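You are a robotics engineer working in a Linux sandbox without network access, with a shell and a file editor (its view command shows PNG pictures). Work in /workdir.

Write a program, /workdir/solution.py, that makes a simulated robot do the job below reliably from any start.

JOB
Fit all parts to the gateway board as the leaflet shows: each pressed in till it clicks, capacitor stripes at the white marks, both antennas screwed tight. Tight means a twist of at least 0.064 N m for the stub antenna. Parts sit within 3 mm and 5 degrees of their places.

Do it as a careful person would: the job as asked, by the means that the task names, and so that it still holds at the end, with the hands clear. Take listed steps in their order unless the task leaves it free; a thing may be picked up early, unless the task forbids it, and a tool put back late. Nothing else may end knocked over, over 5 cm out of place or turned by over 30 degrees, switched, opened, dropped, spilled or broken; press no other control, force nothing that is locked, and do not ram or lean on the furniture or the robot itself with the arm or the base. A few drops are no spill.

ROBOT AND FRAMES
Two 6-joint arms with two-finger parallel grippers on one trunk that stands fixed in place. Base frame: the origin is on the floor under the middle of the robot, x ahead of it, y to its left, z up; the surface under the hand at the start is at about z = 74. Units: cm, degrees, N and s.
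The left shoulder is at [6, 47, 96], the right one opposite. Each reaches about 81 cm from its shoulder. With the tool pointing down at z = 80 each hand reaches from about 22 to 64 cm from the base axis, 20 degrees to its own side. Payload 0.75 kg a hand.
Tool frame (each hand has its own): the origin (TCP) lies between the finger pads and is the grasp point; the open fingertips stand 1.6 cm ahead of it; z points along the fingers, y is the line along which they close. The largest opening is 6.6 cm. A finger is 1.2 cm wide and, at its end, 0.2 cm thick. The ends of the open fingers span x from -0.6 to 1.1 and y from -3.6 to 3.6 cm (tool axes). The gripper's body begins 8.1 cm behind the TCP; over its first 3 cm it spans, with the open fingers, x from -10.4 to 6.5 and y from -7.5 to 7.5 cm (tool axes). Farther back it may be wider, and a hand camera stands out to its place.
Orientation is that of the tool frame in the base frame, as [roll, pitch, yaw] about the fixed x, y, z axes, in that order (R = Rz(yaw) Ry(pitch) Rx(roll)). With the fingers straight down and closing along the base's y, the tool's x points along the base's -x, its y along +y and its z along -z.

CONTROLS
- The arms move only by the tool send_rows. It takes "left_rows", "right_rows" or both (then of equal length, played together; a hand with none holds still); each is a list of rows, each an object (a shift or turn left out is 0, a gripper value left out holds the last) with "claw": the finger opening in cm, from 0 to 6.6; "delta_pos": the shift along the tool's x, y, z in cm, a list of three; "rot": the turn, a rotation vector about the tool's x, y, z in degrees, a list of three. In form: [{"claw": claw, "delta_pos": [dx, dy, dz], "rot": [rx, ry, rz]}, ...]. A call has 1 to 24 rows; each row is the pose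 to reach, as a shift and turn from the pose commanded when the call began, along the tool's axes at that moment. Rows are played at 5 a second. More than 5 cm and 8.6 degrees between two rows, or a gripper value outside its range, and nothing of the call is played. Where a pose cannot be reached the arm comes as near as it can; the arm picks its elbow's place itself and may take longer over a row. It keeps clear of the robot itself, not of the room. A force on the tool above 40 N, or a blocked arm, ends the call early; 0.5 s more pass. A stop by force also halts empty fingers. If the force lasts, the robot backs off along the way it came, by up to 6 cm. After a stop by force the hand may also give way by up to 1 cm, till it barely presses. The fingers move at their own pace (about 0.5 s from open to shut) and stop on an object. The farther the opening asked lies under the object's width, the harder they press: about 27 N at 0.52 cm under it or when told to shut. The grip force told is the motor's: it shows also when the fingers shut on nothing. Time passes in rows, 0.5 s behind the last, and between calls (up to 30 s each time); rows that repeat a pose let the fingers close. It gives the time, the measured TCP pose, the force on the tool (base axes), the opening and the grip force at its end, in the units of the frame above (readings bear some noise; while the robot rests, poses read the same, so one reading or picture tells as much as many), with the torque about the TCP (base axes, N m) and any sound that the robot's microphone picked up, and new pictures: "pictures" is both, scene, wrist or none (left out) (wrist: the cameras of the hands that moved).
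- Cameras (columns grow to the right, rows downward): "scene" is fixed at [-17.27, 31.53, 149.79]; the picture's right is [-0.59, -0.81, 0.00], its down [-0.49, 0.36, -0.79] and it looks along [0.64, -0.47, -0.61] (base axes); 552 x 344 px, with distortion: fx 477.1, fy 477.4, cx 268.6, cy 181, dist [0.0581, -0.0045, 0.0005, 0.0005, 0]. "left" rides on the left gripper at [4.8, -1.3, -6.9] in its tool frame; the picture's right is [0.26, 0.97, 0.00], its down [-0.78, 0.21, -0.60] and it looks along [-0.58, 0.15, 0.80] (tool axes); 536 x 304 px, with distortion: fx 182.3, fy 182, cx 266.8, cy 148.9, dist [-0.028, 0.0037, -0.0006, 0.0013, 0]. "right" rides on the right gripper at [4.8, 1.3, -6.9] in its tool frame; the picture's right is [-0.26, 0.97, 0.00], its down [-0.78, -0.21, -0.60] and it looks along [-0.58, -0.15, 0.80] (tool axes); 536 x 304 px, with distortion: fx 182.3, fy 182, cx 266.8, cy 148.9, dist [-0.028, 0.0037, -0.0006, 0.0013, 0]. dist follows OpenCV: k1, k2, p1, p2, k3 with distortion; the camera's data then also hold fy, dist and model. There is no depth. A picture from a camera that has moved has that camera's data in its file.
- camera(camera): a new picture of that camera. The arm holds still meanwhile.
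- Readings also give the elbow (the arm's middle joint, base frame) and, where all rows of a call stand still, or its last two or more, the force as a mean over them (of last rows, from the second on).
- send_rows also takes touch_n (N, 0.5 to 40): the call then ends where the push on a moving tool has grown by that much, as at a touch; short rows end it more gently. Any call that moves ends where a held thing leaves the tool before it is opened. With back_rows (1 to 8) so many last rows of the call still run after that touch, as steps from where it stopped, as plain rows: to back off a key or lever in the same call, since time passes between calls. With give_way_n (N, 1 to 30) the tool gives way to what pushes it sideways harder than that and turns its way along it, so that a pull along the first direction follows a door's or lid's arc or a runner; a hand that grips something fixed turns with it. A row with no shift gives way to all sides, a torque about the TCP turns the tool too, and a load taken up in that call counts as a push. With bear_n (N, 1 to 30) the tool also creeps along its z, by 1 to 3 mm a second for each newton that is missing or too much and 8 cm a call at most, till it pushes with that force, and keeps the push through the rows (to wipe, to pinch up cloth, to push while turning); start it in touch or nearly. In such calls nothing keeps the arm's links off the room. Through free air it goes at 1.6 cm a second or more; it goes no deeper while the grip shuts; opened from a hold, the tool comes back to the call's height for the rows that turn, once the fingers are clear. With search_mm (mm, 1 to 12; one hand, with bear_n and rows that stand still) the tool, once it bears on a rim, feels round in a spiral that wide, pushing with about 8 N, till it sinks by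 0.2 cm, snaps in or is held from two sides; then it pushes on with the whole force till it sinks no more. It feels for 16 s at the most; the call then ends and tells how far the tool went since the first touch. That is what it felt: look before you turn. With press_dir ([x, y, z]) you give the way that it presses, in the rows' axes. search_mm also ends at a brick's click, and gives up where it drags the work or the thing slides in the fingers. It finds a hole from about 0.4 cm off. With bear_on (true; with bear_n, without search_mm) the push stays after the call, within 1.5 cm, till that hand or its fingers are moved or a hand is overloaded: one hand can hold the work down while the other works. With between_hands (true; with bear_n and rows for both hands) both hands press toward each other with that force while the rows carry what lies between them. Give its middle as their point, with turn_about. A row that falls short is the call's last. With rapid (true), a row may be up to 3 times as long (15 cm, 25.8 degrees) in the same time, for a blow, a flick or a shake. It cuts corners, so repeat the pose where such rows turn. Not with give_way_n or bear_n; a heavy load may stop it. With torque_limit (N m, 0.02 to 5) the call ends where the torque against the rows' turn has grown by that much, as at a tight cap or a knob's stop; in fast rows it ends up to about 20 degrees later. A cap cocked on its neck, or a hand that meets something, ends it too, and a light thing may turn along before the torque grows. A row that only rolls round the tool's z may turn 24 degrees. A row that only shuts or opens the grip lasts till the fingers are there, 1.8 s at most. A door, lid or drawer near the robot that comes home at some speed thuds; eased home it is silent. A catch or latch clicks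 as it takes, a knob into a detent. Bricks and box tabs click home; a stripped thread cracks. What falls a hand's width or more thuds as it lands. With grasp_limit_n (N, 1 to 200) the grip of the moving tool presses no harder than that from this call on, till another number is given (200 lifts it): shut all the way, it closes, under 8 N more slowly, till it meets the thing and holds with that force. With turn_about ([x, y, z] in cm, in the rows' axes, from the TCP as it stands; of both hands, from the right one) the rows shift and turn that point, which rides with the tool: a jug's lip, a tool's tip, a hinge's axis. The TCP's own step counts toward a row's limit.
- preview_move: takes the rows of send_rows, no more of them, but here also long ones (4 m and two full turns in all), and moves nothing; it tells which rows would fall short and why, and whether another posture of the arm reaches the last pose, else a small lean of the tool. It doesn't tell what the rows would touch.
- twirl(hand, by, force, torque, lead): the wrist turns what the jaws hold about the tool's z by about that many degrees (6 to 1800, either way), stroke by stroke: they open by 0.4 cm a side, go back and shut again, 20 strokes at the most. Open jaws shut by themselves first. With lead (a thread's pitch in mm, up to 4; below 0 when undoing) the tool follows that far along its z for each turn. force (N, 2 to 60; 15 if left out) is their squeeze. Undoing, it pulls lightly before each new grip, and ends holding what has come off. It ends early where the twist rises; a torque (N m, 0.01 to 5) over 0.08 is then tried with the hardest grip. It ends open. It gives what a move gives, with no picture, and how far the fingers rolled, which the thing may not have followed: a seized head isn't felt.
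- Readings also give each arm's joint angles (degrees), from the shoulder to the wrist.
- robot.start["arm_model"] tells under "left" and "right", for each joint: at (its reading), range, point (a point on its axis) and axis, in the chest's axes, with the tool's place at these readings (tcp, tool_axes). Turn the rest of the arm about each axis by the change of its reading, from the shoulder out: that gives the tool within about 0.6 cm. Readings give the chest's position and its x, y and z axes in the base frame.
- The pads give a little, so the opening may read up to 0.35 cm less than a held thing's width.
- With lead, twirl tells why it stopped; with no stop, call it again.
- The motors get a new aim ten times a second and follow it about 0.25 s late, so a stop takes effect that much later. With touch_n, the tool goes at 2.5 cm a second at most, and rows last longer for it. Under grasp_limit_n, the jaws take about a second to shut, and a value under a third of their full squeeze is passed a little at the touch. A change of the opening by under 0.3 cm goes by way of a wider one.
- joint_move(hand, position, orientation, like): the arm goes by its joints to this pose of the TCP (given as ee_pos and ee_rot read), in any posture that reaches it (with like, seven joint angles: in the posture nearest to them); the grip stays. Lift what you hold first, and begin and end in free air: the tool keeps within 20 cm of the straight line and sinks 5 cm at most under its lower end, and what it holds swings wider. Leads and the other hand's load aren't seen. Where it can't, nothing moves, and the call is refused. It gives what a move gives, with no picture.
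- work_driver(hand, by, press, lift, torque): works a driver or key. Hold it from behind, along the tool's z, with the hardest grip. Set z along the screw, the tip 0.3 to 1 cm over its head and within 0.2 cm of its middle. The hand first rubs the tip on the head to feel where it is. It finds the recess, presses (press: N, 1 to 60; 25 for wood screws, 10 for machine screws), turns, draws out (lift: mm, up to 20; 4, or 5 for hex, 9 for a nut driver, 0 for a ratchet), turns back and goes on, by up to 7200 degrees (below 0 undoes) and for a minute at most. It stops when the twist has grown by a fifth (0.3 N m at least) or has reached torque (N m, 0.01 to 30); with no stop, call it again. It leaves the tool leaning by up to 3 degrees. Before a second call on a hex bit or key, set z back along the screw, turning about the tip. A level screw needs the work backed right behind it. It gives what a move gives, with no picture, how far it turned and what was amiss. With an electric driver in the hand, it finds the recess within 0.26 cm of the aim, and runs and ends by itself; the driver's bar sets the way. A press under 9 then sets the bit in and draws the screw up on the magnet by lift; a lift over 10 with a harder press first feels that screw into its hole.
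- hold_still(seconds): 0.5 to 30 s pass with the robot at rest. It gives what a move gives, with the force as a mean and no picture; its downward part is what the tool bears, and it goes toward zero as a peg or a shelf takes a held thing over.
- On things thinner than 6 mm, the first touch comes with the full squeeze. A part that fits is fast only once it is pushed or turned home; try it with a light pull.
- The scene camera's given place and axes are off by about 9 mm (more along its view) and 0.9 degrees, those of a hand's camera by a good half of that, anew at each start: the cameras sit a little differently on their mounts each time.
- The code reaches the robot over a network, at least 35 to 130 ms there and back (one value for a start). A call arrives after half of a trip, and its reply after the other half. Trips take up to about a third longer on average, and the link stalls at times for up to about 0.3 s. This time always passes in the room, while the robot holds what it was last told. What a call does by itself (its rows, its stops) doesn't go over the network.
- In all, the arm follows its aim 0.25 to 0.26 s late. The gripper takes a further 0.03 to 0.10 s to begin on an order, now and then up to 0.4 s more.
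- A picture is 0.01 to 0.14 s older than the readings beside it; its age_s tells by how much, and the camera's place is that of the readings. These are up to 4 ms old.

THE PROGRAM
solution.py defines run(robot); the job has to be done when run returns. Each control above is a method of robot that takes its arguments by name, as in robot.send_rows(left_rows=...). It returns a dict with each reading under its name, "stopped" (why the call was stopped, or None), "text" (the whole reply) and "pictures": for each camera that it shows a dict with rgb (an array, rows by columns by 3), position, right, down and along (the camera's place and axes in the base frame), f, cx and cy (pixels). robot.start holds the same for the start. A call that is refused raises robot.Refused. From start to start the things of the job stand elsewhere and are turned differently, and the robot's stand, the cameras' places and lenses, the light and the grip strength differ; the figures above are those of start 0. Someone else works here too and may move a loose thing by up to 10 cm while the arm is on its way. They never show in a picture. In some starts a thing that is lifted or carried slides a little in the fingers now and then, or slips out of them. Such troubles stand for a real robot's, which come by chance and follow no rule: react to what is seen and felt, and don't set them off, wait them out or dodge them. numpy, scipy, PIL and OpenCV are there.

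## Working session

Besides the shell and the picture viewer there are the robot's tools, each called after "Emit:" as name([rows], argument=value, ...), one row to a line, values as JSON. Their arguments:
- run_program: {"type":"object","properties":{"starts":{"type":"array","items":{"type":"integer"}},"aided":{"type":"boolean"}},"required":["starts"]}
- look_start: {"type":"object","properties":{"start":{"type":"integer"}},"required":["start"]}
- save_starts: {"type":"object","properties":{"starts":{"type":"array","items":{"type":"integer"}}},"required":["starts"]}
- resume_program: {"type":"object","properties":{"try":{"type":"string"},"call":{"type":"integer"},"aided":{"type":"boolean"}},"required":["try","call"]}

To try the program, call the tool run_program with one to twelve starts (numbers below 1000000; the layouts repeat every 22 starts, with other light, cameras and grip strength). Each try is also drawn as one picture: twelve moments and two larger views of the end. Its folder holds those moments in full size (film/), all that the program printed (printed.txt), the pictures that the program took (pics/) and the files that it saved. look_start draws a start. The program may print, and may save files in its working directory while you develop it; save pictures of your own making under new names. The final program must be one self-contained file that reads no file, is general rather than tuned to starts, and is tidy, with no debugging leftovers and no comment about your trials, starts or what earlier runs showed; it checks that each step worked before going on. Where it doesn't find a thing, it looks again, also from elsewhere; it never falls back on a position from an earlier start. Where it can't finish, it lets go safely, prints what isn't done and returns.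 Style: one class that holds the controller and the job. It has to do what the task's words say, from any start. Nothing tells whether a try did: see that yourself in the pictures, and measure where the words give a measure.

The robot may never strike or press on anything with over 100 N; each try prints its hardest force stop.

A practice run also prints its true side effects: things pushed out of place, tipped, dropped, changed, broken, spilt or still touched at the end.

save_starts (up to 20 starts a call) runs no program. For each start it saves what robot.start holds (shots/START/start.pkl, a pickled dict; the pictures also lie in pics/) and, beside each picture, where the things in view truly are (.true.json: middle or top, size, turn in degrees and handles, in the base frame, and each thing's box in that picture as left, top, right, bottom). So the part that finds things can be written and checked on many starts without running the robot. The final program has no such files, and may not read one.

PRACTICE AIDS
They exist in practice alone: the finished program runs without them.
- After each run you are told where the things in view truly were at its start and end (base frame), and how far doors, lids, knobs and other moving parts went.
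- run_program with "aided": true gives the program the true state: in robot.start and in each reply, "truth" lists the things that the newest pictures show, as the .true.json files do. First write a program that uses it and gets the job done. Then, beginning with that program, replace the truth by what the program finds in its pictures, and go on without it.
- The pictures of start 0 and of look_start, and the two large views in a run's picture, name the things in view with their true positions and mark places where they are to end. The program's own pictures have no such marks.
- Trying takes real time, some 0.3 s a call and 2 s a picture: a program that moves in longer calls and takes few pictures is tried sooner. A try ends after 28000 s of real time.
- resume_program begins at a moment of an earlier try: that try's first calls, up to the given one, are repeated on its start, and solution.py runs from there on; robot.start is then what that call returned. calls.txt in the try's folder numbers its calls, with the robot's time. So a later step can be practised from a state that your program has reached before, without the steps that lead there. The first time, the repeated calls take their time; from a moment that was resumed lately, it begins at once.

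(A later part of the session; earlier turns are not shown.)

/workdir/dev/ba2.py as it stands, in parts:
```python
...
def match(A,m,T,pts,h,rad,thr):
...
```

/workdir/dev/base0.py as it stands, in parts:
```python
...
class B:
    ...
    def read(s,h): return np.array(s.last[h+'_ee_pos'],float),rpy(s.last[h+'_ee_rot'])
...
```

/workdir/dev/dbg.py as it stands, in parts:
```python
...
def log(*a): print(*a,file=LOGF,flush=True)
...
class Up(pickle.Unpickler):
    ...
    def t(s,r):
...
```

```bash
cd /workdir; cat src/d_fit.py
```

```text
# ---------------------------------------------------------------- finding the parts in pictures

def tones(rgb):
    """Warmth, tint and lightness of colours."""
    return np.log(rgb + 25) @ np.array([[70, 0, -70], [41, -82, 41], [33, 33, 33]]).T - (0, 0, 400)


def colour_table():
    """For each colour, in steps of four, how likely each material is."""
    tone = tones(4 * np.mgrid[0:64, 0:64, 0:64].reshape(3, -1).T + 1.5)
    odds = np.zeros((len(tone), len(PLAIN)), np.float32)
    for material, middle, (a, b, c, d, e, f) in COLOURS:
        far = np.square((tone - middle) @ np.linalg.inv([[a, b, d], [0, c, e], [0, 0, f]])).sum(1)
        odds[:, MATERIALS.index(material)] += (1 + far / 8) ** -5.5 / (a * c * f)
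    odds[:, :2] *= np.clip(np.exp((tone[:, 2:] - 55) / 15), 0.1, 4)
    return (odds / (odds.sum(1, keepdims=True) + 1e-30)).reshape(64, 64, 64, -1).astype(np.float16)


COLOUR_TABLE = colour_table()
SHARP = 12
CLEAR_STRIPE = 0.35
FAMILIES = (("orange", "red"), ("blue", "navy"), ("green",), ("white",), ("black",))


def materials_in(rgb):
    index = np.clip(rgb / 4, 0, 63).astype(np.uint8)
    return COLOUR_TABLE[index[..., 0], index[..., 1], index[..., 2]].astype(np.float32)


def covered_by(view, parts, margin):
    """Which pixels these parts cover, widened by a margin in cm."""
    mask = np.zeros(view.rgb.shape[:2], np.uint8)
    for part in parts:
        local = apply(inverse(view.camera) @ part.place, part.kind.hull.vertices)
        if local[:, 2].min() > 1 and (np.abs(local[:, :2]).max(1) < 2 * local[:, 2]).all():
            rim = cv2.convexHull(project(view.lens, local).round().astype(np.int32))
            cv2.fillConvexPoly(mask, rim, 1)
            cv2.polylines(mask, [rim], True, 1, 1 + int(2 * margin * view.lens[0] / local[:, 2].mean()))
    return mask > 0


def blobs_in(view, parts, scenery, floor):
    """Areas in the parts' colours that neither the scenery nor the known parts explain."""
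    chances = materials_in(view.rgb * view.gains)
    free = (view.finger_distance > 4) & ~covered_by(view, parts, 0.3)
    eye, found = view.camera[:3, 3], []
    for colours in FAMILIES:
        numbers = [PLAIN.index(colour) for colour in colours]
        mask = (chances[..., numbers].sum(2) > 0.6) & free & (scenery >> numbers[0] & 1 == 0)
        count, labels, stats, centres = cv2.connectedComponentsWithStats(
            cv2.morphologyEx(mask.astype(np.uint8), cv2.MORPH_OPEN, np.ones((3, 3))))
        for label in range(1, count):
            line = sight_lines(view.lens, centres[label])[0]
            ray = view.camera[:3, :3] @ unit(line)
            distance = (floor + 1.2 - eye[2]) / min(ray[2], -0.01)
            area = stats[label, 4] * (distance / view.lens[0]) ** 2 / np.linalg.norm(line) ** 3
            if 0 < distance < 48 and slant(ray) < 80 and 0.5 < area < 60:
                mine = cv2.GaussianBlur((labels == label).astype(np.float32), (0, 0), view.lens[0] / distance)
                ray = view.camera[:3, :3] @ unit(sight_lines(view.lens, cv2.minMaxLoc(mine)[3])[0])
                found.append(Record(colours=colours, eye=eye, ray=ray, point=eye + distance * ray, area=area, view=view,
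                                    worth=stats[label, 4] / distance))
    return found


def patch_of(view, middle, radius, others=(), screens=(), doubts=PLAIN):
    """The piece of a view round a point, with each pixel's evidence for each material; None if it is out of sight."""
    local = apply(inverse(view.camera), middle)
    if local[2] < 2 or np.abs(local[:2]).max() > 2 * local[2]:
        return None
    half = 1.1 * radius * view.lens[0] * np.linalg.norm(local) / local[2] ** 2 + 4
    u0, v0 = np.maximum(project(view.lens, local) - half, 0).astype(int)
    u1, v1 = np.maximum(project(view.lens, local) + half, 0).astype(int)
    rgb = view.rgb[v0:v1, u0:u1].astype(np.float32) * view.gains
    if min(rgb.shape[:2]) < 10:
        return None
    lens, scale = (*view.lens[:2], view.lens[2] - u0, view.lens[3] - v0, *view.lens[4:]), view.lens[0] / np.linalg.norm(local)
    v, u = np.mgrid[0:rgb.shape[0], 0:rgb.shape[1]]
    rays = sight_lines(lens, np.stack([u, v], -1)).reshape(*u.shape, 3)
    free = (view.finger_distance > 1.5)[v0:v1, u0:u1] & ~covered_by(view, others, 0.05)[v0:v1, u0:u1]
    free &= nearest_entry(screens, view.camera[:3, 3], rays @ view.camera[:3, :3].T) > local[2] - 1
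    free[[0, -1]], free[:, [0, -1]] = False, False
    chances, tone = materials_in(rgb), tones(rgb).astype(np.float32)
    doubtful = chances * ((view.scenery[v0:v1, u0:u1, None] >> np.arange(len(PLAIN))) & np.isin(PLAIN, doubts))
    evidence = ((chances - doubtful) @ EVIDENCE + doubtful @ np.where(EVIDENCE > 0, 0, 2 * EVIDENCE).clip(-1)).astype(np.float32)
    around = cv2.medianBlur(np.clip(tone[..., 2] + 40, 0, 255).astype(np.uint8), 2 * int(0.35 * scale) + 3) - 40.0
    for material, (sign, weight) in SPOTS.items():
        spots = cv2.GaussianBlur(np.maximum(sign * (tone[..., 2] - around), 0), (0, 0), 0.06 * scale)
        evidence[..., MATERIALS.index(material)] += weight * np.clip(spots / 6 - 0.5, -1, 1)
    return Record(view=view, window=np.s_[v0:v1, u0:u1], rgb=rgb, tones=tone, lens=lens, camera=view.camera, free=free,
                  evidence=evidence * free[..., None], blurred={}, rays=rays, scale=scale)


def softened(patch, kind, blur):
    """A patch's evidence for a part's materials, one below the other, blurred; details are widened first."""
    if (blur, kind.name) not in patch.blurred:
        layers = []
        for material in kind.samples.palette:
            layer, width = patch.evidence[..., material], 2 * int(0.7 * blur * patch.scale) + 1
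            if MATERIALS[material] != kind.colour:
                layer = cv2.dilate(layer, np.ones((width, width)))
            layers.append(cv2.GaussianBlur(layer, (0, 0), max(blur * patch.scale, 0.5)) * patch.free)
        patch.blurred[blur, kind.name] = np.concatenate(layers)
    return patch.blurred[blur, kind.name]


def rough_scores(kind, places, patches, blur):
    """How well the colours bear out each pose of a part, in square cm; the evidence is blurred by that many cm."""
    total, samples = 0, kind.samples
    for patch in patches:
        rows = patch.rgb.shape[0]
        local = (inverse(patch.camera) @ places).astype(np.float32)
        pixels = project(patch.lens, apply(local, samples.points))
        pixels[..., 1] = np.clip(pixels[..., 1], 0, rows - 1) + rows * samples.layers
        eyes = inverse(local)[:, :3, 3] - kind.height / 2 * EZ
        facing = np.maximum(unit(eyes) @ samples.normals.T, 0) * samples.seen[(eyes @ DIRECTIONS.T).argmax(1)]
        size = (patch.lens[0] / patch.scale) ** 2 / (eyes ** 2).sum(1)
        total = total + size * (facing * sample(softened(patch, kind, blur), pixels)).sum(1)
    return total


def drawn(kind, place, patch):
    """The material that each pixel of a patch shows if the part lies there; -1 beside the part."""
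    eye = inverse(place) @ patch.camera
    rays = patch.rays @ eye[:3, :3].T
    inside = np.isfinite(entry(kind.hull, eye[:3, 3], rays))
    picture = np.full(inside.shape, -1)
    picture[inside] = kind.materials[first_piece(kind.pieces, eye[:3, 3], rays[inside])[0]]
    return picture


def fine_score(kind, place, patches):
    """The evidence for a pose from pixels and edges, and the area of the part in sight (square cm)."""
    score = most = 0
    for patch in patches:
        picture = drawn(kind, place, patch)
        edges = find_edges(kind, place, patch, 1.5)
        score += 0.06 * (edges.weights * (edges.strength * np.exp(-edges.errors ** 2) - 0.3)).sum()
        score += np.take_along_axis(patch.evidence, picture[..., None], 2).sum() / patch.scale ** 2
        most += ((picture >= 0) & (picture != MATERIALS.index("mirror")) & patch.free).sum() / patch.scale ** 2
    return score, most


def middle_of(kind, place):
    return apply(place, kind.height / 2 * EZ)


def moved(kind, places, steps):
    """Poses of a part nudged about its middle."""
    return nudged(places @ pose(kind.height / 2 * EZ), steps) @ pose(-kind.height / 2 * EZ)


def find_edges(kind, place, patch, reach):
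    """Where the part's visible edges lie in a patch: points, their normals in the picture and the offsets found."""
    edges, eye = kind.edges, inverse(place) @ patch.camera
    facing = (unit(eye[:3, 3] - edges.points)[:, None] * edges.normals).sum(-1)
    rim = facing.prod(1) < 0
    crease = (facing.min(1) > 0.25) & (edges.normals.prod(1).sum(1) < 0.5) & (reach < 3)
    keep = np.nonzero(rim | crease)[0]
    keep = keep[first_piece(kind.pieces, eye[:3, 3], edges.points[keep] - eye[:3, 3])[1] > 0.997]
    local = inverse(eye)
    pixels, normals = line_normals(patch.lens, apply(local, edges.points[keep]), edges.directions[keep] @ local[:3, :3].T)
    beside = pixels + np.array([-1.2, 1.2])[:, None, None] * normals
    rays = sight_lines(patch.lens, np.r_[beside.reshape(-1, 2), [[0, 0]]])[:-1] @ eye[:3, :3].T
    first, second = kind.materials[first_piece(kind.pieces, eye[:3, 3], rays)[0]].reshape(2, -1)
    offsets = np.arange(-reach, reach + 0.01, 0.5)

    def rise(image, gap):
        return across(image, pixels, normals, offsets + gap) - across(image, pixels, normals, offsets - gap)

    change, rows = rise(patch.evidence, 1.25), np.arange(len(keep))
    agreement = change[rows, :, second] - change[rows, :, first]
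    sharpness = np.linalg.norm(rise(patch.tones, 0.75), axis=-1) - np.linalg.norm(rise(patch.tones, 2.25), axis=-1) / 3
    response = np.sqrt(np.maximum(sharpness, 0) / SHARP) * (0.6 + 0.4 * np.clip(agreement, -1, 1))
    errors, strength = peak(response + (reach >= 3) * agreement / 2, offsets)
    free = sample(patch.free.astype(np.float32), pixels + np.array([-2.0, 2.0])[:, None, None] * normals).min(0) > 0.99
    clear = free & ((first != second) | crease[keep])
    return Record(points=apply(place, edges.points[keep][clear]), normals=normals[clear], errors=errors[clear],
                  weights=np.where(first != second, 1, 0.5)[clear], strength=np.minimum(strength, 1)[clear])


def fit_edges(kind, place, patches, prior=None, reaches=(4, 3, 2, 1.5, 1.5)):
    """Refines a part's pose by its edges; the prior tells how well the pose is known beforehand."""
    prior = np.diag(1 / np.square([0.5] * 3 + [10] * 3)) if prior is None else prior
    start, lift = place, pose(kind.height / 2 * EZ)
    for reach in reaches:
        slopes, errors = [], []
        for patch in patches:
            edges = find_edges(kind, place, patch, reach)
            trust = edges.weights * edges.strength * (edges.strength > 0.25)
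            along = pixel_slopes(patch.lens, patch.camera, edges.points, edges.normals)
            slopes.append(step_slopes(along, edges.points, middle_of(kind, place)) * trust[:, None])
            errors.append(edges.errors * trust)
        step = robust_step(np.concatenate(slopes), np.concatenate(errors), 0.15 + reach / 7, 4 * prior,
                           difference(place @ lift, start @ lift))[0]
        place = moved(kind, place, step)
    return place


def edge_support(kind, place, patches):
    """The share of a part's edges that the patches show where this pose has them."""
    found = [find_edges(kind, place, patch, 1.5) for patch in patches]
    return (sum((edges.weights * edges.strength * np.exp(-edges.errors ** 2 / 2)).sum() for edges in found)
            / (sum(edges.weights.sum() for edges in found) + 1))


def belies(kind, place, patch, proof=0.3):
    """Whether a patch shows neither the colours nor the edges of a part at this pose; glare can wash out the colours."""
    score, most = fine_score(kind, place, [patch])
    if most < 0.4 * kind.area or score > -0.15 * most:
        return False
    place = fit_edges(kind, place, [patch], np.diag(1 / np.square([0.12, 0.12, 0.08, 1, 1, 2])), reaches=(3, 2))
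    score, most = fine_score(kind, place, [patch])
    return score < (proof - 2 * edge_support(kind, place, [patch])) * most


# Per round of the search: blur, shift and turn of the trials, trials for each pose, poses kept.
SEARCH_ROUNDS = ((0.3, 0.45, 5, 3, 40), (0.3, 0.22, 8, 8, 20), (0.3, 0.13, 6, 12, 10), (0.12, 0.1, 4, 20, 6),
                 (0.06, 0.06, 2.5, 25, 3))


def distinct(kind, places):
    """The poses that differ clearly from all before them."""
    turned = (places[:, None, :3, :3] @ kind.symmetry).reshape(len(places), -1, 9)
    alike = (turned @ places[:, :3, :3].reshape(-1, 9).T).max(1) > 1 + 2 * np.cos(np.radians(14))
    middles = apply(places, [kind.height / 2 * EZ])[:, 0]
    alike &= np.linalg.norm(middles[:, None] - middles, axis=-1) < 0.6
    return places[~np.tril(alike, -1).any(1)]


def sunk(kind, places, ground):
    """How deep each pose puts a part into the table or into one of the ground's bodies."""
    corners = apply(places, kind.hull.vertices[::1 + len(kind.hull.vertices) // 24])
    depth = TABLE_HEIGHT - corners[..., 2]
    for body in ground:
        depth = np.maximum(depth, -(corners @ body.normals.T + body.heights).max(-1))
    return np.maximum(depth.max(-1) - 0.12, 0)


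def search_part(kind, blob, site, patches, rng):
    """The poses on a blob's line of sight that the colours bear out best: flat on the floor, and leaning."""
    def on_ray(heights):
        return blob.eye + np.multiply.outer((site.floor + heights - blob.eye[2]) / blob.ray[2], blob.ray)

    spins = pose(rotation=about(EZ, np.arange(0, 360 / len(kind.symmetry[:2]), 15)))[:, None]
    middles = on_ray(apply(kind.rests, [kind.bulk[0].vertices.mean(0)])[:, 0, 2])
    flat = (pose(middles * [1, 1, 0] + site.floor * EZ) @ spins @ kind.rests).reshape(-1, 4, 4)
    leaning = pose(on_ray(rng.uniform(0.3, 2.2, 250)), Rotation.random(250, random_state=rng).as_matrix())
    found = []
    for places, freedom in ((flat, [1, 1, 0, 0, 0, 1]), (leaning @ pose(-kind.height / 2 * EZ), 1)):
        if found and not site.may_lean:
            return found[0], []
        if found:
            tipped = rng.normal(0, [0.2] * 3 + [15] * 3, (16, len(found[0]), 6))
            places = np.r_[places, moved(kind, found[0], tipped).reshape(-1, 4, 4)]
        for blur, shift, swing, tries, kept in SEARCH_ROUNDS:
            steps = rng.standard_t(3, (max(tries, 200 // len(places)), len(places), 6)) * np.repeat([shift, swing], 3) * freedom
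            trials = np.r_[[places], moved(kind, places, steps)]
            scores = (rough_scores(kind, trials.reshape(-1, 4, 4), patches, blur).reshape(trials.shape[:2])
                      - 4 * sunk(kind, trials, site.ground))
            best = np.argsort(-scores.max(0))[:3 * kept]
            places = distinct(kind, trials[scores.argmax(0)[best], best])[:kept]
        found.append(places)
    return found


def greyness(place, patches, spots, normals):
    """For each row of spots on a capacitor, how far all but one lack the sleeve's blue (0 to 1), and how well it is seen."""
    total, weight = 0, 1e-6
    for patch in patches:
        local = inverse(patch.camera) @ place
        pixels = project(patch.lens, apply(local, spots))
        free, rgb = sample(patch.free.astype(np.float32), pixels) > 0.99, sample(patch.rgb, pixels)
        eye, fingers = patch.camera[:3, 3], fingers_at(patch.view.tool, patch.view.width)
        before_fingers = nearest_entry(fingers, eye, apply(place, spots) - eye) > 1
        free |= before_fingers & (sample(patch.view.finger_distance[patch.window], pixels) < 2)
        blue = np.sort(np.where(free, (rgb[..., 2] - rgb[..., 0]) / (rgb[..., 2] + 8), 0))[:, -2]
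        facing = (unit(inverse(local)[:3, 3] - spots.mean(1)) * normals).sum(1)
        trust = np.clip(2.5 * (facing - 0.15), 0, 1) * (free.mean(1) > 0.6)
        total, weight = total + trust * np.clip((0.42 - blue) / 0.22, 0, 1), weight + trust
    return np.array([total, weight])


def capacitor_aligned(place, patches):
    """A capacitor's pose, turned so that its bare top and its stripe lie where it is not blue, and how clearly the stripe shows."""
    angles = np.arange(0, 360, 3)
    outward = about(EZ, angles) @ -EX
    radii = outward[:, None] * np.linspace(0, 1, 6)[:, None]
    ends = [place, place @ pose(4.17 * EZ, about(EX, 180))]
    bare = [greyness(end, patches, 0.4 * radii + 3.57 * EZ, EZ).mean(1) @ (1, -0.3) for end in ends]
    place = ends[int(bare[1] > bare[0] + 0.05)]
    grey, seen = (greyness(place, patches, 0.78 * outward[:, None] + 0.28 * radii + 3.57 * EZ, EZ) + [[0.03], [0.1]]
                  + 0.7 * greyness(place, patches, 1.07 * outward[:, None] + np.outer(np.linspace(1, 3.2, 6), EZ), outward))
    apart = np.abs(wrapped(angles[:, None] - angles))
    scores = np.where(apart < 24, 1 / 15, np.where(apart < 42, -0.5 / 12, 0)) @ (grey / seen)
    pins = np.zeros(len(angles))
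    for patch in patches:
        local = inverse(patch.camera) @ place
        if unit(inverse(local)[:3, 3])[2] < 0.35:
            pixels = project(patch.lens, apply(local, 0.5 * outward[:, None] + np.outer([0.05, 0.15, 0.25, 0.35], EZ)))
            pins += sample(cv2.GaussianBlur(patch.evidence[..., MATERIALS.index("pin")], (0, 0), 0.8), pixels).mean(1)
    best = np.argmax(scores + 0.06 * (pins + np.roll(pins, len(angles) // 2)))
    return place @ pose(rotation=about(EZ, angles[best])), scores[best]


def wire_holes_seen(kind, place, patches):
    """For a plug, the number of patches that show its wire holes where this pose has them, less those that show a blank face."""
    holes, total = np.array([piece.vertices.mean(0) for piece in kind.pieces if piece.material == "hole"]), 0
    for patch in patches if len(holes) else ():
        local = inverse(patch.camera) @ place
        dark, light = (project(patch.lens, apply(local, (row + np.linspace(-0.25, 0.25, 5)[:, None, None] * EZ).reshape(-1, 3)))
                       for row in (holes, (holes[1:] + holes[:-1]) / 2))
        if sample(patch.free.astype(np.float32), dark).mean() > 0.7 and patch.scale > 8:
            levels = [np.log(sample(patch.rgb[..., 1], row) + 8).reshape(5, -1).mean(1) for row in (light, dark)]
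            facing = -unit(inverse(local)[:3, 3] - holes.mean(0))[0]
            total += np.clip(facing / 0.15 - 1, 0, 1) * np.clip((levels[0] - levels[1]).max() / 0.15 - 1, -1, 1)
    return total


def telling_faces(kind, place):
    """The directions, of a part's top and its front, that tell it from its twins and cannot be seen from above."""
    faces = [place[:3, 2]] + [-place[:3, 0]] * ("plug" in kind.name or "card" in kind.name)
    return [face for face in faces if abs(face[2]) < 0.7]


def twins_of(kind, place):
    """Kinds and poses that look much like this one."""
    turns = [np.eye(3), *about(np.eye(3), [180] * 3)]
    if kind.name in ("relay", "3-way plug") or "card" in kind.name:
        axis = EY if kind.name == "relay" else EX
        turns += [quarter @ t for quarter in about(axis, [90]) for t in turns]
    lift = pose((kind.height / 2 if "plug" in kind.name else kind.bulk[0].vertices[:, 2].mean()) * EZ)
    alike = [other for other in MODELS if other is kind or "card" in other.name and "card" in kind.name]
    return [(other, place @ lift @ pose(rotation=t) @ inverse(lift)) for other in alike for t in turns]


def coarse_rays(view):
    """The sight lines of every fourth pixel of every fourth row."""
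    v, u = np.mgrid[0:view.rgb.shape[0]:4, 0:view.rgb.shape[1]:4]
    return (sight_lines(view.lens, np.stack([u, v], -1) + 1.5) @ view.camera[:3, :3].T).reshape(*u.shape, 3)


def meets(view, rays, bodies, place):
    return np.isfinite(nearest_entry([(body, place) for body in bodies], view.camera[:3, 3], rays))


def material_bits(view, regions):
    """For each pixel, a bit for each material that is named with one of the coarse regions there."""
    bits = np.zeros(view.rgb.shape[:2], np.uint16)
    for where, materials in regions:
        wide = cv2.resize(cv2.dilate(where.astype(np.uint8), np.ones((3, 3))), bits.shape[::-1])
        bits |= wide * np.uint16(sum(1 << MATERIALS.index(material) for material in materials))
    return bits


def scenery_of(view, station, leaflet):
    """For each pixel, the materials that the fixed things there can look like."""
    rays, eye = coarse_rays(view), view.camera[:3, 3]
    depth = (TABLE_HEIGHT - eye[2]) / np.minimum(rays[..., 2], -1e-3)
    away = (np.abs(apply(inverse(station), eye + rays * depth[..., None])[..., :2] - (9.5, 0)) > (37, 64)).any(-1)
    away |= nearest_entry([(PLINTH, np.eye(4)), (LEAFLET, leaflet), (LEAFLET_MARGIN, leaflet)], eye, rays) < depth
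    trays = meets(view, rays, TRAYS, station)
    in_sight = trays & (view.finger_distance[::4, ::4] > 5)
    white = materials_in(view.rgb[::4, ::4] * view.gains)[..., PLAIN.index("white")]
    washed_out = white[in_sight].sum() > 0.2 * in_sight.sum()
    light, board = tones(view.rgb * view.gains)[..., 2], meets(view, rays, [BOARD], station)
    bare = board & (view.finger_distance[::4, ::4] > 5)
    dull = light < (np.median(light[::4, ::4][bare]) + 30 if bare.any() else np.inf)
    return material_bits(view, [(board, ["green"])]) * dull | material_bits(view, [
        (away, PLAIN[2:]), (trays & washed_out, ["white"]), (meets(view, rays, [HEADERS], station), ["green"]),
        (meets(view, rays, CARRIER, station), ["black", "white", "gold"])])


def board_scenery(view, station):
    """The same in more detail for a search on the board, beside which nothing counts."""
    rays = coarse_rays(view)
    dark = meets(view, rays, FIXTURES + CHIPS, station) | ~meets(view, rays, [BOARD], station)
    return view.scenery & 1 << MATERIALS.index("green") | material_bits(view, [
        (~meets(view, rays, [BOARD_SPACE], station), PLAIN), (dark, ["black"])])


def laid(kind, place, floor):
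    """The nearest pose in which a part rests flat on the floor."""
    ups = kind.rests[:, 2, :3] @ place[:3, :3].T
    up = ups[ups[:, 2].argmax()]
    if kind.name == "capacitor" and abs(place[2, 2]) < 0.7:
        up = unit(EZ - place[2, 2] * place[:3, 2])
    elif kind.name == "capacitor" and place[2, 2] > 0:
        up = place[:3, 2]
    place = moved(kind, place, np.r_[0, 0, 0, unit(np.cross(up, EZ)) * slant(-up)])
    return shifted(place, (floor - apply(place, kind.hull.vertices)[:, 2].min()) * EZ)


def free_to_roll(prior, place):
    """The prior for a pose, eased for turns about the part's own axis."""
    off_axis = np.eye(6) - np.outer(np.r_[0, 0, 0, place[:3, 2]], np.r_[0, 0, 0, place[:3, 2]])
    return off_axis @ prior @ off_axis + (np.eye(6) - off_axis) / 60


def resting_prior(kind, place):
    """How well the pose of a part that rests flat is known beforehand."""
    prior = np.diag(1 / np.square([0.5, 0.5, 0.07, 0.5, 0.5, 10]))
    return free_to_roll(prior, place) if kind.name == "capacitor" else prior


def polish(kind, place, patches, floor=None):
    """The best of a pose and its look-alikes once their edges are fitted; flat on the floor if one is given."""
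    def refined(other, spot, reaches):
        return fit_edges(other, spot, patches, None if floor is None else resting_prior(other, spot), reaches)

    twins = twins_of(kind, refined(kind, place, (4, 3, 2)))
    if kind.name == "capacitor":
        twins = [(kind, capacitor_aligned(spot, patches)[0]) for _, spot in twins[:2]]
    if floor is not None:
        twins = [(other, laid(other, spot, floor)) for other, spot in twins]
    twins.sort(key=lambda twin: -rough_scores(twin[0], twin[1][None], patches, 0)[0])
    end_for_end = [twin for twin in twins[3:] if twin[1][:3, 2] @ twins[0][1][:3, 2] < -0.7]
    face_about = [twin for twin in twins[3:] if twin[0] is twins[0][0] and len(kind.symmetry) == 1
                  and twin[1][:3, 2] @ twins[0][1][:3, 2] > 0.7]
    fits = []
    for other, spot in twins[:3] + end_for_end[:1] + face_about[:1]:
        spot = refined(other, spot, (3, 2, 1.5))
        score, most = fine_score(other, spot, patches)
        score += 1.5 * wire_holes_seen(other, spot, patches)
        fits.append(Record(kind=other, place=spot, score=score, most=most, flat=floor is not None))
    return max(fits, key=lambda fit: fit.score)


def recognise(kinds, blob, site, patches, rng):
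    """The kind of part and the pose that best explain a blob; site tells what it may rest on."""
    starts = ([], [])
    for kind in kinds:
        for group, places in zip(starts, search_part(kind, blob, site, patches, rng)):
            group += [(rough_scores(kind, place[None], patches, 0)[0], kind, place) for place in places]
    fits = [polish(kind, place, patches, floor) for group, floor, count in zip(starts, (site.floor, None), (2, 1))
            for _, kind, place in sorted(group, key=lambda start: -start[0])[:count + (len(kinds) > 1)]]
    return max(fits, key=lambda fit: fit.score - fit.most * (0.15 + 0.04 * (not fit.flat) + sunk(fit.kind, fit.place, site.ground)))
```

```bash
cd /workdir; cat dev/fake.py dev/t85.py dev/t102.py dev/dbg.py dev/x7.py dev/x13.py; grep -n "def view_of" -A32 src/*.py
```

```text
from lib import *
class Up(pickle.Unpickler):
    def persistent_load(s,n): return [k for k in MODELS if k.name==n][0]
def state(run,n):
    s=GatewayAssembler.__new__(GatewayAssembler); vars(s).update(Up(open(f'/workdir/runs/{run}/st/{n}.pkl','rb')).load())
    for a in s.arms.values(): a.in_step=True
    for a in s.arms.values():
        a.trim=np.zeros(6); a.grip_middles=getattr(a,'grip_middles',[0,0]); a.lag=LAG_PRIOR.copy()
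    if not hasattr(s,'board'): s.board=s.station
    if not hasattr(s,'setbacks'): s.setbacks=[]
    return s
def views(run,lo=0,hi=1e9):
    import io
    for f in sorted(glob.glob(f'/workdir/runs/{run}/views*.pkl')):
        for d in pickle.load(open(f,'rb')):
            if d and lo<=d['n']<=hi:
                v=Record(**d); v.rgb=cv2.imdecode(np.frombuffer(v.rgb,np.uint8),1).astype(np.float32); v.parts=Up(io.BytesIO(v.parts)).load(); yield v
def full(v):
    v.finger_distance=finger_distance(v.lens,v.rgb.shape,v.mount,round(v.width,1)); v.scenery=scenery_of(v,v.station,v.leaflet); return v
# held-part tiles: t85.py RUN:lo-hi ...  (model drawn in red)
from fake import *
import sys
T=[]
for a in sys.argv[1:]:
    run,r=a.split(':'); lo,hi=map(int,r.split('-'))
    V=list(views(run,lo,hi+40))
    for v,nx in zip(V,V[1:]):
        h=[p for p in v.parts if p.state=='held']
        if not h or v.n>hi: continue
        p=([p for p in nx.parts if p.state=='held'] or h)[0]; L=inverse(v.mount)@p.in_hand; c=project(v.lens,middle_of(p.kind,L)).astype(int); o=np.maximum(c-55,0)
        t=big(v.rgb[o[1]:o[1]+110,o[0]:o[0]+110],2)
        for b in p.kind.bulk: wire(t,v.lens,L,b,2,o=o)
        cv2.putText(t,'%d'%v.n,(1,11),0,.42,(255,255,0),1); T.append(t)
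show(T[:12],6)
# true tilt and offset of held parts before insertion
from fake import *
import sys,re
NAME={'medium can':'medium shield can','small can':'small shield can','long can':'long shield can','3-way plug':'three-way terminal plug','4-way plug':'four-way terminal plug','5-way plug':'five-way terminal plug','relay':'plug-in relay','capacitor':'capacitor','red fuse':'blade fuse','blue fuse':'blade fuse','heat sink':'heat sink','orange radio card':'radio card','purple radio card':'radio card','antenna':'stub antenna'}
for run in sys.argv[1:]:
    L=open(f'/workdir/runs/{run}/log.txt').read().split('\n'); spots={}; n=0; cur=None
    for l in L:
        m=re.match(r'  #(\d+) t(\S+) (\S+)',l)
        if m:
            n=int(m[1])
            if m[3].startswith('creep/insert'): cur=n; spots[cur]=0
            if m[3].startswith('dip/touch_down') and cur: spots[cur]+=1
            if m[3].startswith(('let_go','lift')): cur=None
    out=[]; lift=None
    for v in views(run):
        h=[p for p in v.parts if p.state=='held']
        if not h or not v.truth: continue
        p=h[0]; P=v.tool@p.in_hand; c=apply(P,p.kind.height/2*EZ)
        T=[t for t in v.truth if t['name']==NAME[p.kind.name] and np.linalg.norm(t['centre']-c)<1.5]
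        if not T: continue
        t=T[0]; bel=slant(-P[:3,2])
        if v.tag.startswith('lift/pick'): lift=(t.get('tilt',0),round(bel),p.flat)
        if v.tag.startswith('creep/insert') and (t.get('tilt',0)>2 or spots.get(v.n,0)>1):
            out.append(f"{v.n} {p.kind.name[:6]} tilt {t.get('tilt',0)}/{bel:.0f} lift{lift} x{spots.get(v.n)} sl{slant(v.tool[:3,2]):.0f}")
    print(run,'\n   '+'\n   '.join(out))
# ---- development harness
import pickle,time,sys,traceback,io,os
np.set_printoptions(precision=2,suppress=True,linewidth=200)
LOGF=open('log.txt','w'); VIEWS=[]; CALLS=[]; T0=time.time(); BASE=[0]; LIMIT=[2400]
def log(*a): print(*a,file=LOGF,flush=True)
def extra(text): return ' | '.join(l for l in text.split('\n') if not l.startswith(('left_','right_','chest','clock','left joints','right joints','truth')))[:300]
class Spy:
    def __init__(s,r): s._r=r; s.start=r.start; s.Refused=r.Refused; s.truth=r.start.get('truth')
    def __getattr__(s,name):
        f=getattr(s._r,name)
        def g(**k):
            r=f(**k)
            if r.get('truth'): s.truth=r['truth']
            CALLS.append((name,k,{a:b for a,b in r.items() if a not in('pictures','truth')}))
            return r
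        return g
class Pk(pickle.Pickler):
    def persistent_id(s,o): return o.name if isinstance(o,Record) and any(o is k for k in MODELS) else None
class Up(pickle.Unpickler):
    def persistent_load(s,n): return [k for k in MODELS if k.name==n][0]
def dumps(o): b=io.BytesIO(); Pk(b).dump(o); return b.getvalue()
def state(s):
    d={k:v for k,v in vars(s).items() if k not in('robot','reply') and not callable(v)}
    d['arms']={h:Record(**{**vars(a),'masks':{}}) for h,a in s.arms.items()}; return d
def ncall(): return len(CALLS)+BASE[0]
def checkpoint(s,note=''):
    os.makedirs('st',exist_ok=True); open(f'st/{ncall()}.pkl','wb').write(dumps(state(s))); log('CHECKPOINT',ncall(),note,'cpu',round(time.process_time()))
def restore(s,path):
    vars(s).update(Up(open(path,'rb')).load()); BASE[0]=int(os.path.basename(path)[:-4]); s.take(s.robot.start)
def rel(s,T): return inverse(s.station)@T
def hook(A):
    take=A.take; vo=A.view_of
    def t(s,r):
        take(s,r)
        if CALLS:
            n,k,_=CALLS[-1]; h=k.get('hand') or ('left' if 'left_rows' in k else 'right'); a=s.arms[h]; T=s.tool(h)
            if a.held: T=T@a.held.in_hand
            if s.station is not None: T=inverse(s.station)@T
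            o={x:y for x,y in k.items() if x not in('hand','left_rows','right_rows','position','orientation','like','pictures')}
            fr=sys._getframe(1); who=[]
            while fr and len(who)<4:
                if fr.f_code.co_name not in('send','t','w','follow','moved','refit','adv'): who.append(fr.f_code.co_name)
                fr=fr.f_back
            log(f"  #{ncall()} t{r['clock']} {who[0]}/{who[1] if len(who)>1 else ''} {h[0]}{'*' if a.held else ''}",T[:3,3],'rv' if a.held else 'z',turn_vector(T[:3,:3]).round(1) if a.held else T[:3,2],'F',a.force.round(0),'w',a.width,r[h+'_finger_force'],o or '',extra(r['text']))
        return r
    def v(s,h):
        w=vo(s,h); a=s.arms[h]; VIEWS.append(dict(n=ncall(),hand=h,rgb=cv2.imencode('.png',w.rgb.astype(np.uint8))[1].tobytes(),tool=w.tool,camera=w.camera,lens=w.lens,q=w.q,width=w.width,truth=s.reply.get('truth'),tag='/'.join(f.name for f in traceback.extract_stack()[-2:-9:-1] if f.name not in('send','follow','w','adv')),gains=w.gains,station=s.station,leaflet=s.leaflet,mount=a.mount,parts=dumps(s.parts)))
        if len(VIEWS)%50==0: flush_views()
        return w
    A.take=t; A.view_of=v
    def wrap(name,show):
        f=getattr(A,name,None)
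        if f is None: return
        def w(s,*a,**k):
            t0=time.process_time(); r=f(s,*a,**k); log(name.upper(),show(s,r,*a),'(%.1fs)'%(time.process_time()-t0)); return r
        setattr(A,name,w)
    pd=lambda s,p:f"{p.kind.name} {middle_of(p.kind,p.place).round(1)} up{p.place[2,:3]} m{p.match:.2f}{' ex' if p.examined else ''}{'' if p.flat else ' lean'}"
    wrap('perceive',lambda s,r,*a:'; '.join(pd(s,p) for p in r))
    wrap('plan',lambda s,c,p,*a:pd(s,p)+(' NONE' if c is None else f" -> {c.hand} {c.socket} more{c.more} slant {slant((p.place@c.hold)[:3,2]):.0f}>{slant((c.goal@c.hold)[:3,2]):.0f} w{c.width:.2f}+{c.opening-c.width:.1f} tip{apply(c.hold,FINGERTIP)} y{c.hold[:3,1]} camup {(p.place@c.hold)[2,0]:.1f}>{(c.goal@c.hold)[2,0]:.1f}"))
    wrap('sight_socket',lambda s,r,p,c,v:f"seat {rel(s,r)[:3,3]} fix {difference(r,s.goal_of(p,c))[:3]} part-seat {difference(s.place_of(p),r)}")
    rh=A.refit_held
    def refit(s,h,view,*a,**k):
        p=s.arms[h].held; b=p.in_hand; r=rh(s,h,view,*a,**k); L=pose(p.kind.height/2*EZ); log('REFIT %d'%r,difference(p.in_hand@L,b@L),getattr(p,'stripe','')); return r
    A.refit_held=refit
    def note(s,t): log('TROUBLE',t)
    A.note=note
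    ad=A.advance
    def adv(s,p,*a):
        checkpoint(s,pd(s,p)+' t%d'%s.reply['clock'])
        return ad(s,p,*a)
    A.advance=adv
    wrap('feel_in',lambda s,r,p,h,seat,d,sp:f"{p.kind.name} {r} off {difference(s.place_of(p),seat)} depth {d:.2f}")
    wrap('press_home',lambda s,r,p,h,seat:f"{p.kind.name} {r} off {difference(s.place_of(p),seat)}")
    wrap('plan_snatch',lambda s,c,p:pd(s,p)+(' NONE' if c is None else f" {c.hand} cost {c.cost:.1f} slant {slant((p.place@c.hold)[:3,2]):.0f} y{c.hold[:3,1]} w{c.width:.1f} o{c.opening:.1f}"))
    wrap('stroke',lambda s,r,*a:([round(100*t) for t in r[0]],r[1]))
    wrap('plan_strokes',lambda s,k,p:(checkpoint(s,'strokes'),p.socket,k.hand,round(slant(k.hold[:3,2])),np.ptp(k.angles),k.width)[1:])
    wrap('press_top',lambda s,r,p:(p.kind.name,p.fast,s.sounds))
    wrap('stands_in',lambda s,r,*a:r)
    wrap('search',lambda s,r,*a:a[1:])
hook(GatewayAssembler)
def flush_views():
    i=(len(VIEWS)-1)//50; pickle.dump(VIEWS[i*50:],open(f'views{i:02d}.pkl','wb'))
    if len(VIEWS)%50==0:
        for d in VIEWS: d.clear()
def dump(s):
    if len(VIEWS)%50: flush_views()
    pickle.dump(CALLS,open('calls.pkl','wb')); checkpoint(s,'end')
    log('real',time.time()-T0,'cpu',time.process_time(),'mem',__import__('resource').getrusage(0).ru_maxrss//1000); print('t',s.reply['clock'],'seated',len(s.seated()))
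TIME_LIMIT=3000
class Enough(Exception): pass
BAD=[]
def note(s,t):
    log('TROUBLE',t); BAD.append(3 if 'does not go' in str(t) else 0.3 if 'has been moved' in str(t) else 1)
    if sum(BAD)>8.5: raise Enough()
GatewayAssembler.note=note
def run(robot):
    s=GatewayAssembler(Spy(robot))
    try: s.work()
    except Enough: print('ENOUGH')
    except Exception: log(traceback.format_exc()); print('CRASH')
    dump(s)
TIME_LIMIT=1700
STEPS=(STEPS[3],STEPS[5],STEPS[6],STEPS[7])
def run(robot):
    s=GatewayAssembler(Spy(robot))
    try: s.work()
    except Exception: log(traceback.format_exc()); print('CRASH')
    dump(s)
src/n_calibrate.py:3:    def view_of(self, hand):
src/n_calibrate.py-4-        """The hand camera's picture in the last reply."""
src/n_calibrate.py-5-        arm, picture = self.arms[hand], self.reply["pictures"][hand]
src/n_calibrate.py-6-        view = Record(hand=hand, rgb=picture["rgb"].astype(np.float32), lens=lens_of(picture), q=arm.q.copy(),
src/n_calibrate.py-7-                      width=arm.width)
src/n_calibrate.py-8-        self.place_view(view)
src/n_calibrate.py-9-        return view
src/n_calibrate.py-10-
src/n_calibrate.py-11-    def place_view(self, view):
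src/n_calibrate.py-12-        """Gives a view its camera pose and finger mask by the present calibration."""
src/n_calibrate.py-13-        arm = self.arms[view.hand]
src/n_calibrate.py-14-        view.tool = self.tool_at(view.hand, view.q)
src/n_calibrate.py-15-        view.camera = view.tool @ arm.mount
src/n_calibrate.py-16-        key = (round(view.width, 1), len(arm.mount_fits))
src/n_calibrate.py-17-        if key not in arm.masks:
src/n_calibrate.py-18-            arm.masks[key] = finger_distance(view.lens, view.rgb.shape, arm.mount, key[0])
src/n_calibrate.py-19-        view.finger_distance = arm.masks[key]
src/n_calibrate.py-20-        view.gains = (MAT_COLOUR / np.median(arm.mat_colours or [MAT_COLOUR], 0)).astype(np.float32)
src/n_calibrate.py-21-        view.scenery = scenery_of(view, self.station, self.leaflet)
src/n_calibrate.py-22-        bench = view.rgb[::4, ::4][(view.scenery[::4, ::4] == 0) & (view.finger_distance[::4, ::4] > 5)]
src/n_calibrate.py-23-        mat = bench[(bench[:, 2] > 1.15 * bench[:, 0]) & (bench[:, 1] > 1.05 * bench[:, 0])]
src/n_calibrate.py-24-        if len(mat) > 500:
src/n_calibrate.py-25-            arm.mat_colours.append(np.median(mat, 0) / np.median(mat[:, 1]))
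src/n_calibrate.py-26-
src/n_calibrate.py-27-    def viewpoint(self, hands, target, distances, dislike, ignore=None):
src/n_calibrate.py-28-        """The hand and joint readings that best show a point; dislike rates sight lines and joint readings."""
src/n_calibrate.py-29-        options = []
src/n_calibrate.py-30-        for hand in hands:
src/n_calibrate.py-31-            arm = self.arms[hand]
src/n_calibrate.py-32-            for rank, distance in enumerate(distances):
src/n_calibrate.py-33-                tools = pose(target - ATTITUDES @ (arm.mount[:3, 3] + distance * SIGHT[hand]), ATTITUDES)
src/n_calibrate.py-34-                q, room = self.posture(hand, tools)
src/n_calibrate.py-35-                tools, q, room = tools[room > 0], q[room > 0], room[room > 0]
```

```bash
cd /workdir/dev; python t85.py 026_start1:876-876 026_start1:909-909 026_start1:1133-1133 026_start1:1158-1158 026_start10:751-751 026_start10:764-764 026_start10:982-982 026_start10:1012-1012 026_start11:884-884 026_start11:901-901; python t102.py 026_start1 026_start10 026_start11 026_start4 026_start6 026_start7 026_start8 026_start3
```

```text
026_start1 
   378 relay tilt 1/0 lift(1, 1, True) x4 sl40
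   410 relay tilt 1/0 lift(1, 1, True) x8 sl40
   553 relay tilt 4/0 lift(90, 90, True) x1 sl39
   580 capaci tilt 3/0 lift(16, 14, False) x4 sl18
   699 orange tilt 6/5 lift(90, 91, True) x4 sl46
   876 orange tilt 3/1 lift(90, 90, True) x3 sl49
026_start10 
   238 blue f tilt 3/0 lift(86, 87, True) x1 sl50
   575 relay tilt 7/1 lift(89, 90, True) x1 sl50
   671 capaci tilt 2/1 lift(90, 89, True) x4 sl45
   751 purple tilt 5/0 lift(90, 92, True) x1 sl50
   766 purple tilt 15/0 lift(90, 92, True) x1 sl50
   982 orange tilt 1/1 lift(90, 90, True) x3 sl49
   1014 orange tilt 24/0 lift(90, 90, True) x8 sl50
026_start11 
   143 heat s tilt 1/0 lift(0, 1, True) x2 sl20
   237 blue f tilt 8/0 lift(86, 87, True) x1 sl32
026_start4 
   242 red fu tilt 3/0 lift(87, 87, True) x1 sl50
   498 relay tilt 8/1 lift(9, 0, True) x4 sl1
   529 relay tilt 8/0 lift(9, 0, True) x8 sl0
   690 capaci tilt 0/0 lift(0, 0, True) x2 sl0
   802 purple tilt 4/1 lift(86, 91, True) x2 sl50
026_start6 
   296 red fu tilt 10/1 lift(87, 87, True) x1 sl29
026_start7 
   200 heat s tilt 3/0 lift(0, 0, True) x1 sl0
   238 red fu tilt 3/0 lift(86, 87, True) x1 sl49
026_start8 
   
026_start3 
   
```

View /workdir/v/a.png

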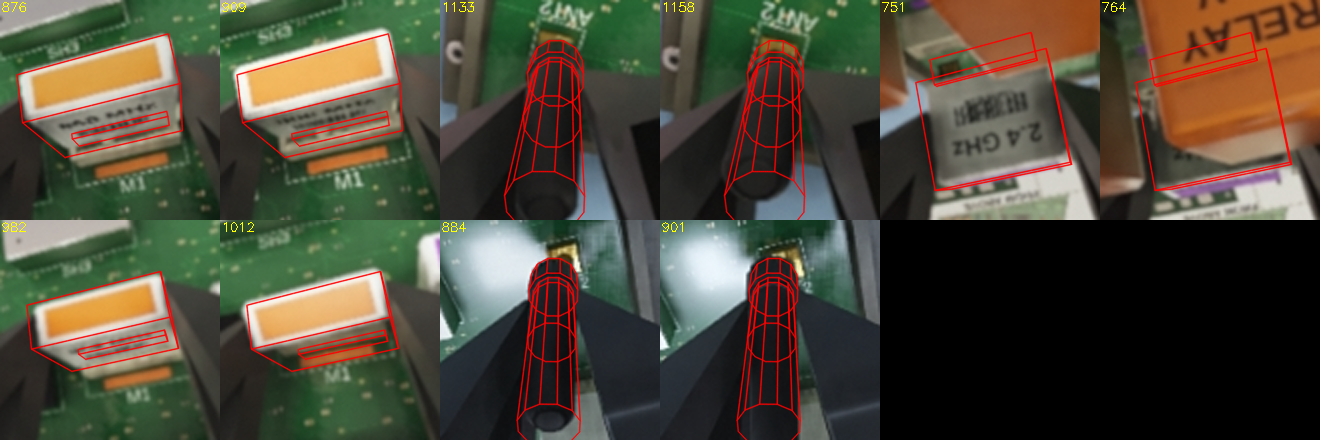

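```bash
cd /workdir/dev; cat > t103.py <<'E'
# per kind: at which force stage entry happened, and number of spots
import re,glob,collections,sys
S=collections.defaultdict(list)
for run in sorted(glob.glob('/workdir/runs/02[456]_*')):
    L=open(run+'/log.txt').read().split('\n'); spots=[]; last=None
    for l in L:
        m=re.match(r'  #(\d+) t(\S+) (\S+) \S+ \[(.*?)\]',l)
        if m:
            z=float(m[4].split()[2])
            if m[3].startswith('dip/touch_down'): spots.append([z])
            elif m[3].startswith('bear/feel_in') and spots: spots[-1].append(z)
            elif m[3].startswith('creep/insert'): spots=[]
        m=re.match(r'FEEL_IN (.*?) (True|False)',l)
        if m: last=(m[1],m[2],spots)
        if m and m[2]=='False': S[m[1].split()[-1]].append('F%d'%len(spots))
        m=re.match(r'PRESS_HOME (.*?) (True|False)',l)
        if m and last and last[2]: S[m[1].split()[-1]].append(('%d:'%len(last[2]) if len(last[2])>1 else '')+'%d'%(len(last[2][-1])-1)+('' if m[2]=='True' else '!'))
for k,v in S.items(): print(k,dict(sorted(collections.Counter(v).items())))
E
python t103.py
```

```text
plug {'1': 17, '2': 21, '2!': 1, '3': 3, 'F7': 3}
capacitor {'2': 8, '2:3': 1, '3': 9, '3:3': 1, '4': 2, '4:2': 1, '4:4': 1, '5:2!': 1, 'F4': 1, 'F7': 29}
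card {'1': 1, '1!': 1, '2': 10, '2!': 1, '2:2': 1, '2:3': 1, '3': 7, '3!': 1, '3:1!': 1, '3:2!': 1, '6:2': 1, 'F8': 1}
antenna {'1': 12, '2:1': 1, '2:2!': 1, '3!': 1, '3:1': 1, '3:1!': 1, '4:1': 1}
can {'1': 31, '1!': 2, '2': 3, '2!': 1, '3!': 1}
sink {'1': 20, '2': 2, '2:1': 1, 'F7': 27}
fuse {'2': 9, '3': 11}
relay {'1': 3, '1!': 32, '2': 17, '2!': 3, '3': 7, '3!': 1, '3:2': 1, '4': 1, '4!': 2, 'F4': 2, 'F8': 2}
```

```bash
cd /workdir/dev; sed -i 's/02\[456\]_/026_/' t103.py; python t103.py; cat sm2.sh; ./sm2.sh 026_start10 | cut -c1-260 | head -70
```

```text
can {'1': 22, '2': 1, '2!': 1}
sink {'1': 15, '2:1': 1}
fuse {'2': 6, '3': 9}
plug {'1': 8, '2': 11, '3': 2}
relay {'1': 3, '2': 13, '3': 4, '3!': 1, '4': 1, '4!': 1, 'F4': 2, 'F8': 2}
capacitor {'2': 6, '2:3': 1, '3': 4, '4': 2, '4:2': 1, 'F4': 1}
card {'1!': 1, '2': 7, '2!': 1, '2:3': 1, '3': 5, '3!': 1, '3:1!': 1, '3:2!': 1, 'F8': 1}
antenna {'1': 8, '2:1': 1, '2:2!': 1, '3:1': 1, '3:1!': 1}
#!/bin/bash
# one-line-per-run digest: order of events
for r in "$@"; do echo "== $r"; python3 - /workdir/runs/$r/log.txt <<'PY'
import sys,re
n=0; out=[]; spots=0
for l in open(sys.argv[1]):
    m=re.match(r'  #(\d+) t(\S+) (\S+)',l)
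    if m:
        n=int(m[1]); t=m[2]; spots+=m[3].startswith('dip/touch_down')
        if 'pop' in l: out.append(f'POP@{n}')
        if 'thud' in l: out.append(f'thud@{n}')
        if 'crack' in l: out.append(f'CRACK@{n}')
    elif l.startswith('TROUBLE'): out.append(f'\n  !{n} {l[8:70].strip()};')
    elif l.startswith('PRESS_HOME'): out.append(f"{''.join(w[:3] for w in l.split(' off')[0].split()[1:3] if w not in('True','False'))}@{n}{'' if spots<2 else 'x%d'%spots}{'' if 'True' in l else '(NO CLICK)'}"); spots=0
    elif l.startswith('PRESS_TOP'): out.append(l.strip()[:50]); spots=0
    elif l.startswith('PLAN_SNATCH'): out.append('snatch' if 'NONE' not in l else 'nosnatch')
    elif l.startswith('SEARCH'): out.append(f'search@{n}')
    elif l.startswith('PLAN_STROKES'): out.append('screw'+l.split("'")[3][0])
    elif l.startswith(('Traceback','real')) or 'Error' in l: out.append(l.strip()[:90])
print(' '.join(out),'END',n,t)
PY
done
== 026_start10
snatch loncan@82 medcan@103 smacan@128 heasin@167 heasin@186 snatch blufus@246 search@259 redfus@301 5-wplu@326 3-wplu@352 4-wplu@394 rel@447 rel@472 rel@505(NO CLICK) PRESS_TOP ('relay', np.False_, []) (0.4s) search@522 rel@572(NO CLICK) rel@585 
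  !596 the capacitor does not sit in the hand as planned; 
  !653 the capacitor is not gripped as it should be; cap@710x5 cap@735 purrad@763(NO CLICK) purrad@781(NO CLICK) 
  !783 the purple radio card does not go into M2; purrad@812 search@824 search@828 search@834 search@841 search@844 search@851 search@859 search@870 search@882 search@925 search@930 search@968 orarad@1011x3(NO CLICK) 
  !1080 the orange radio card does not go into M1; 
  !1085 the right arm was stopped: stopped in row 6 (right hand): the; real 3138.306678056717 cpu 237.322353038 mem 290 END 1085 2244.2
```

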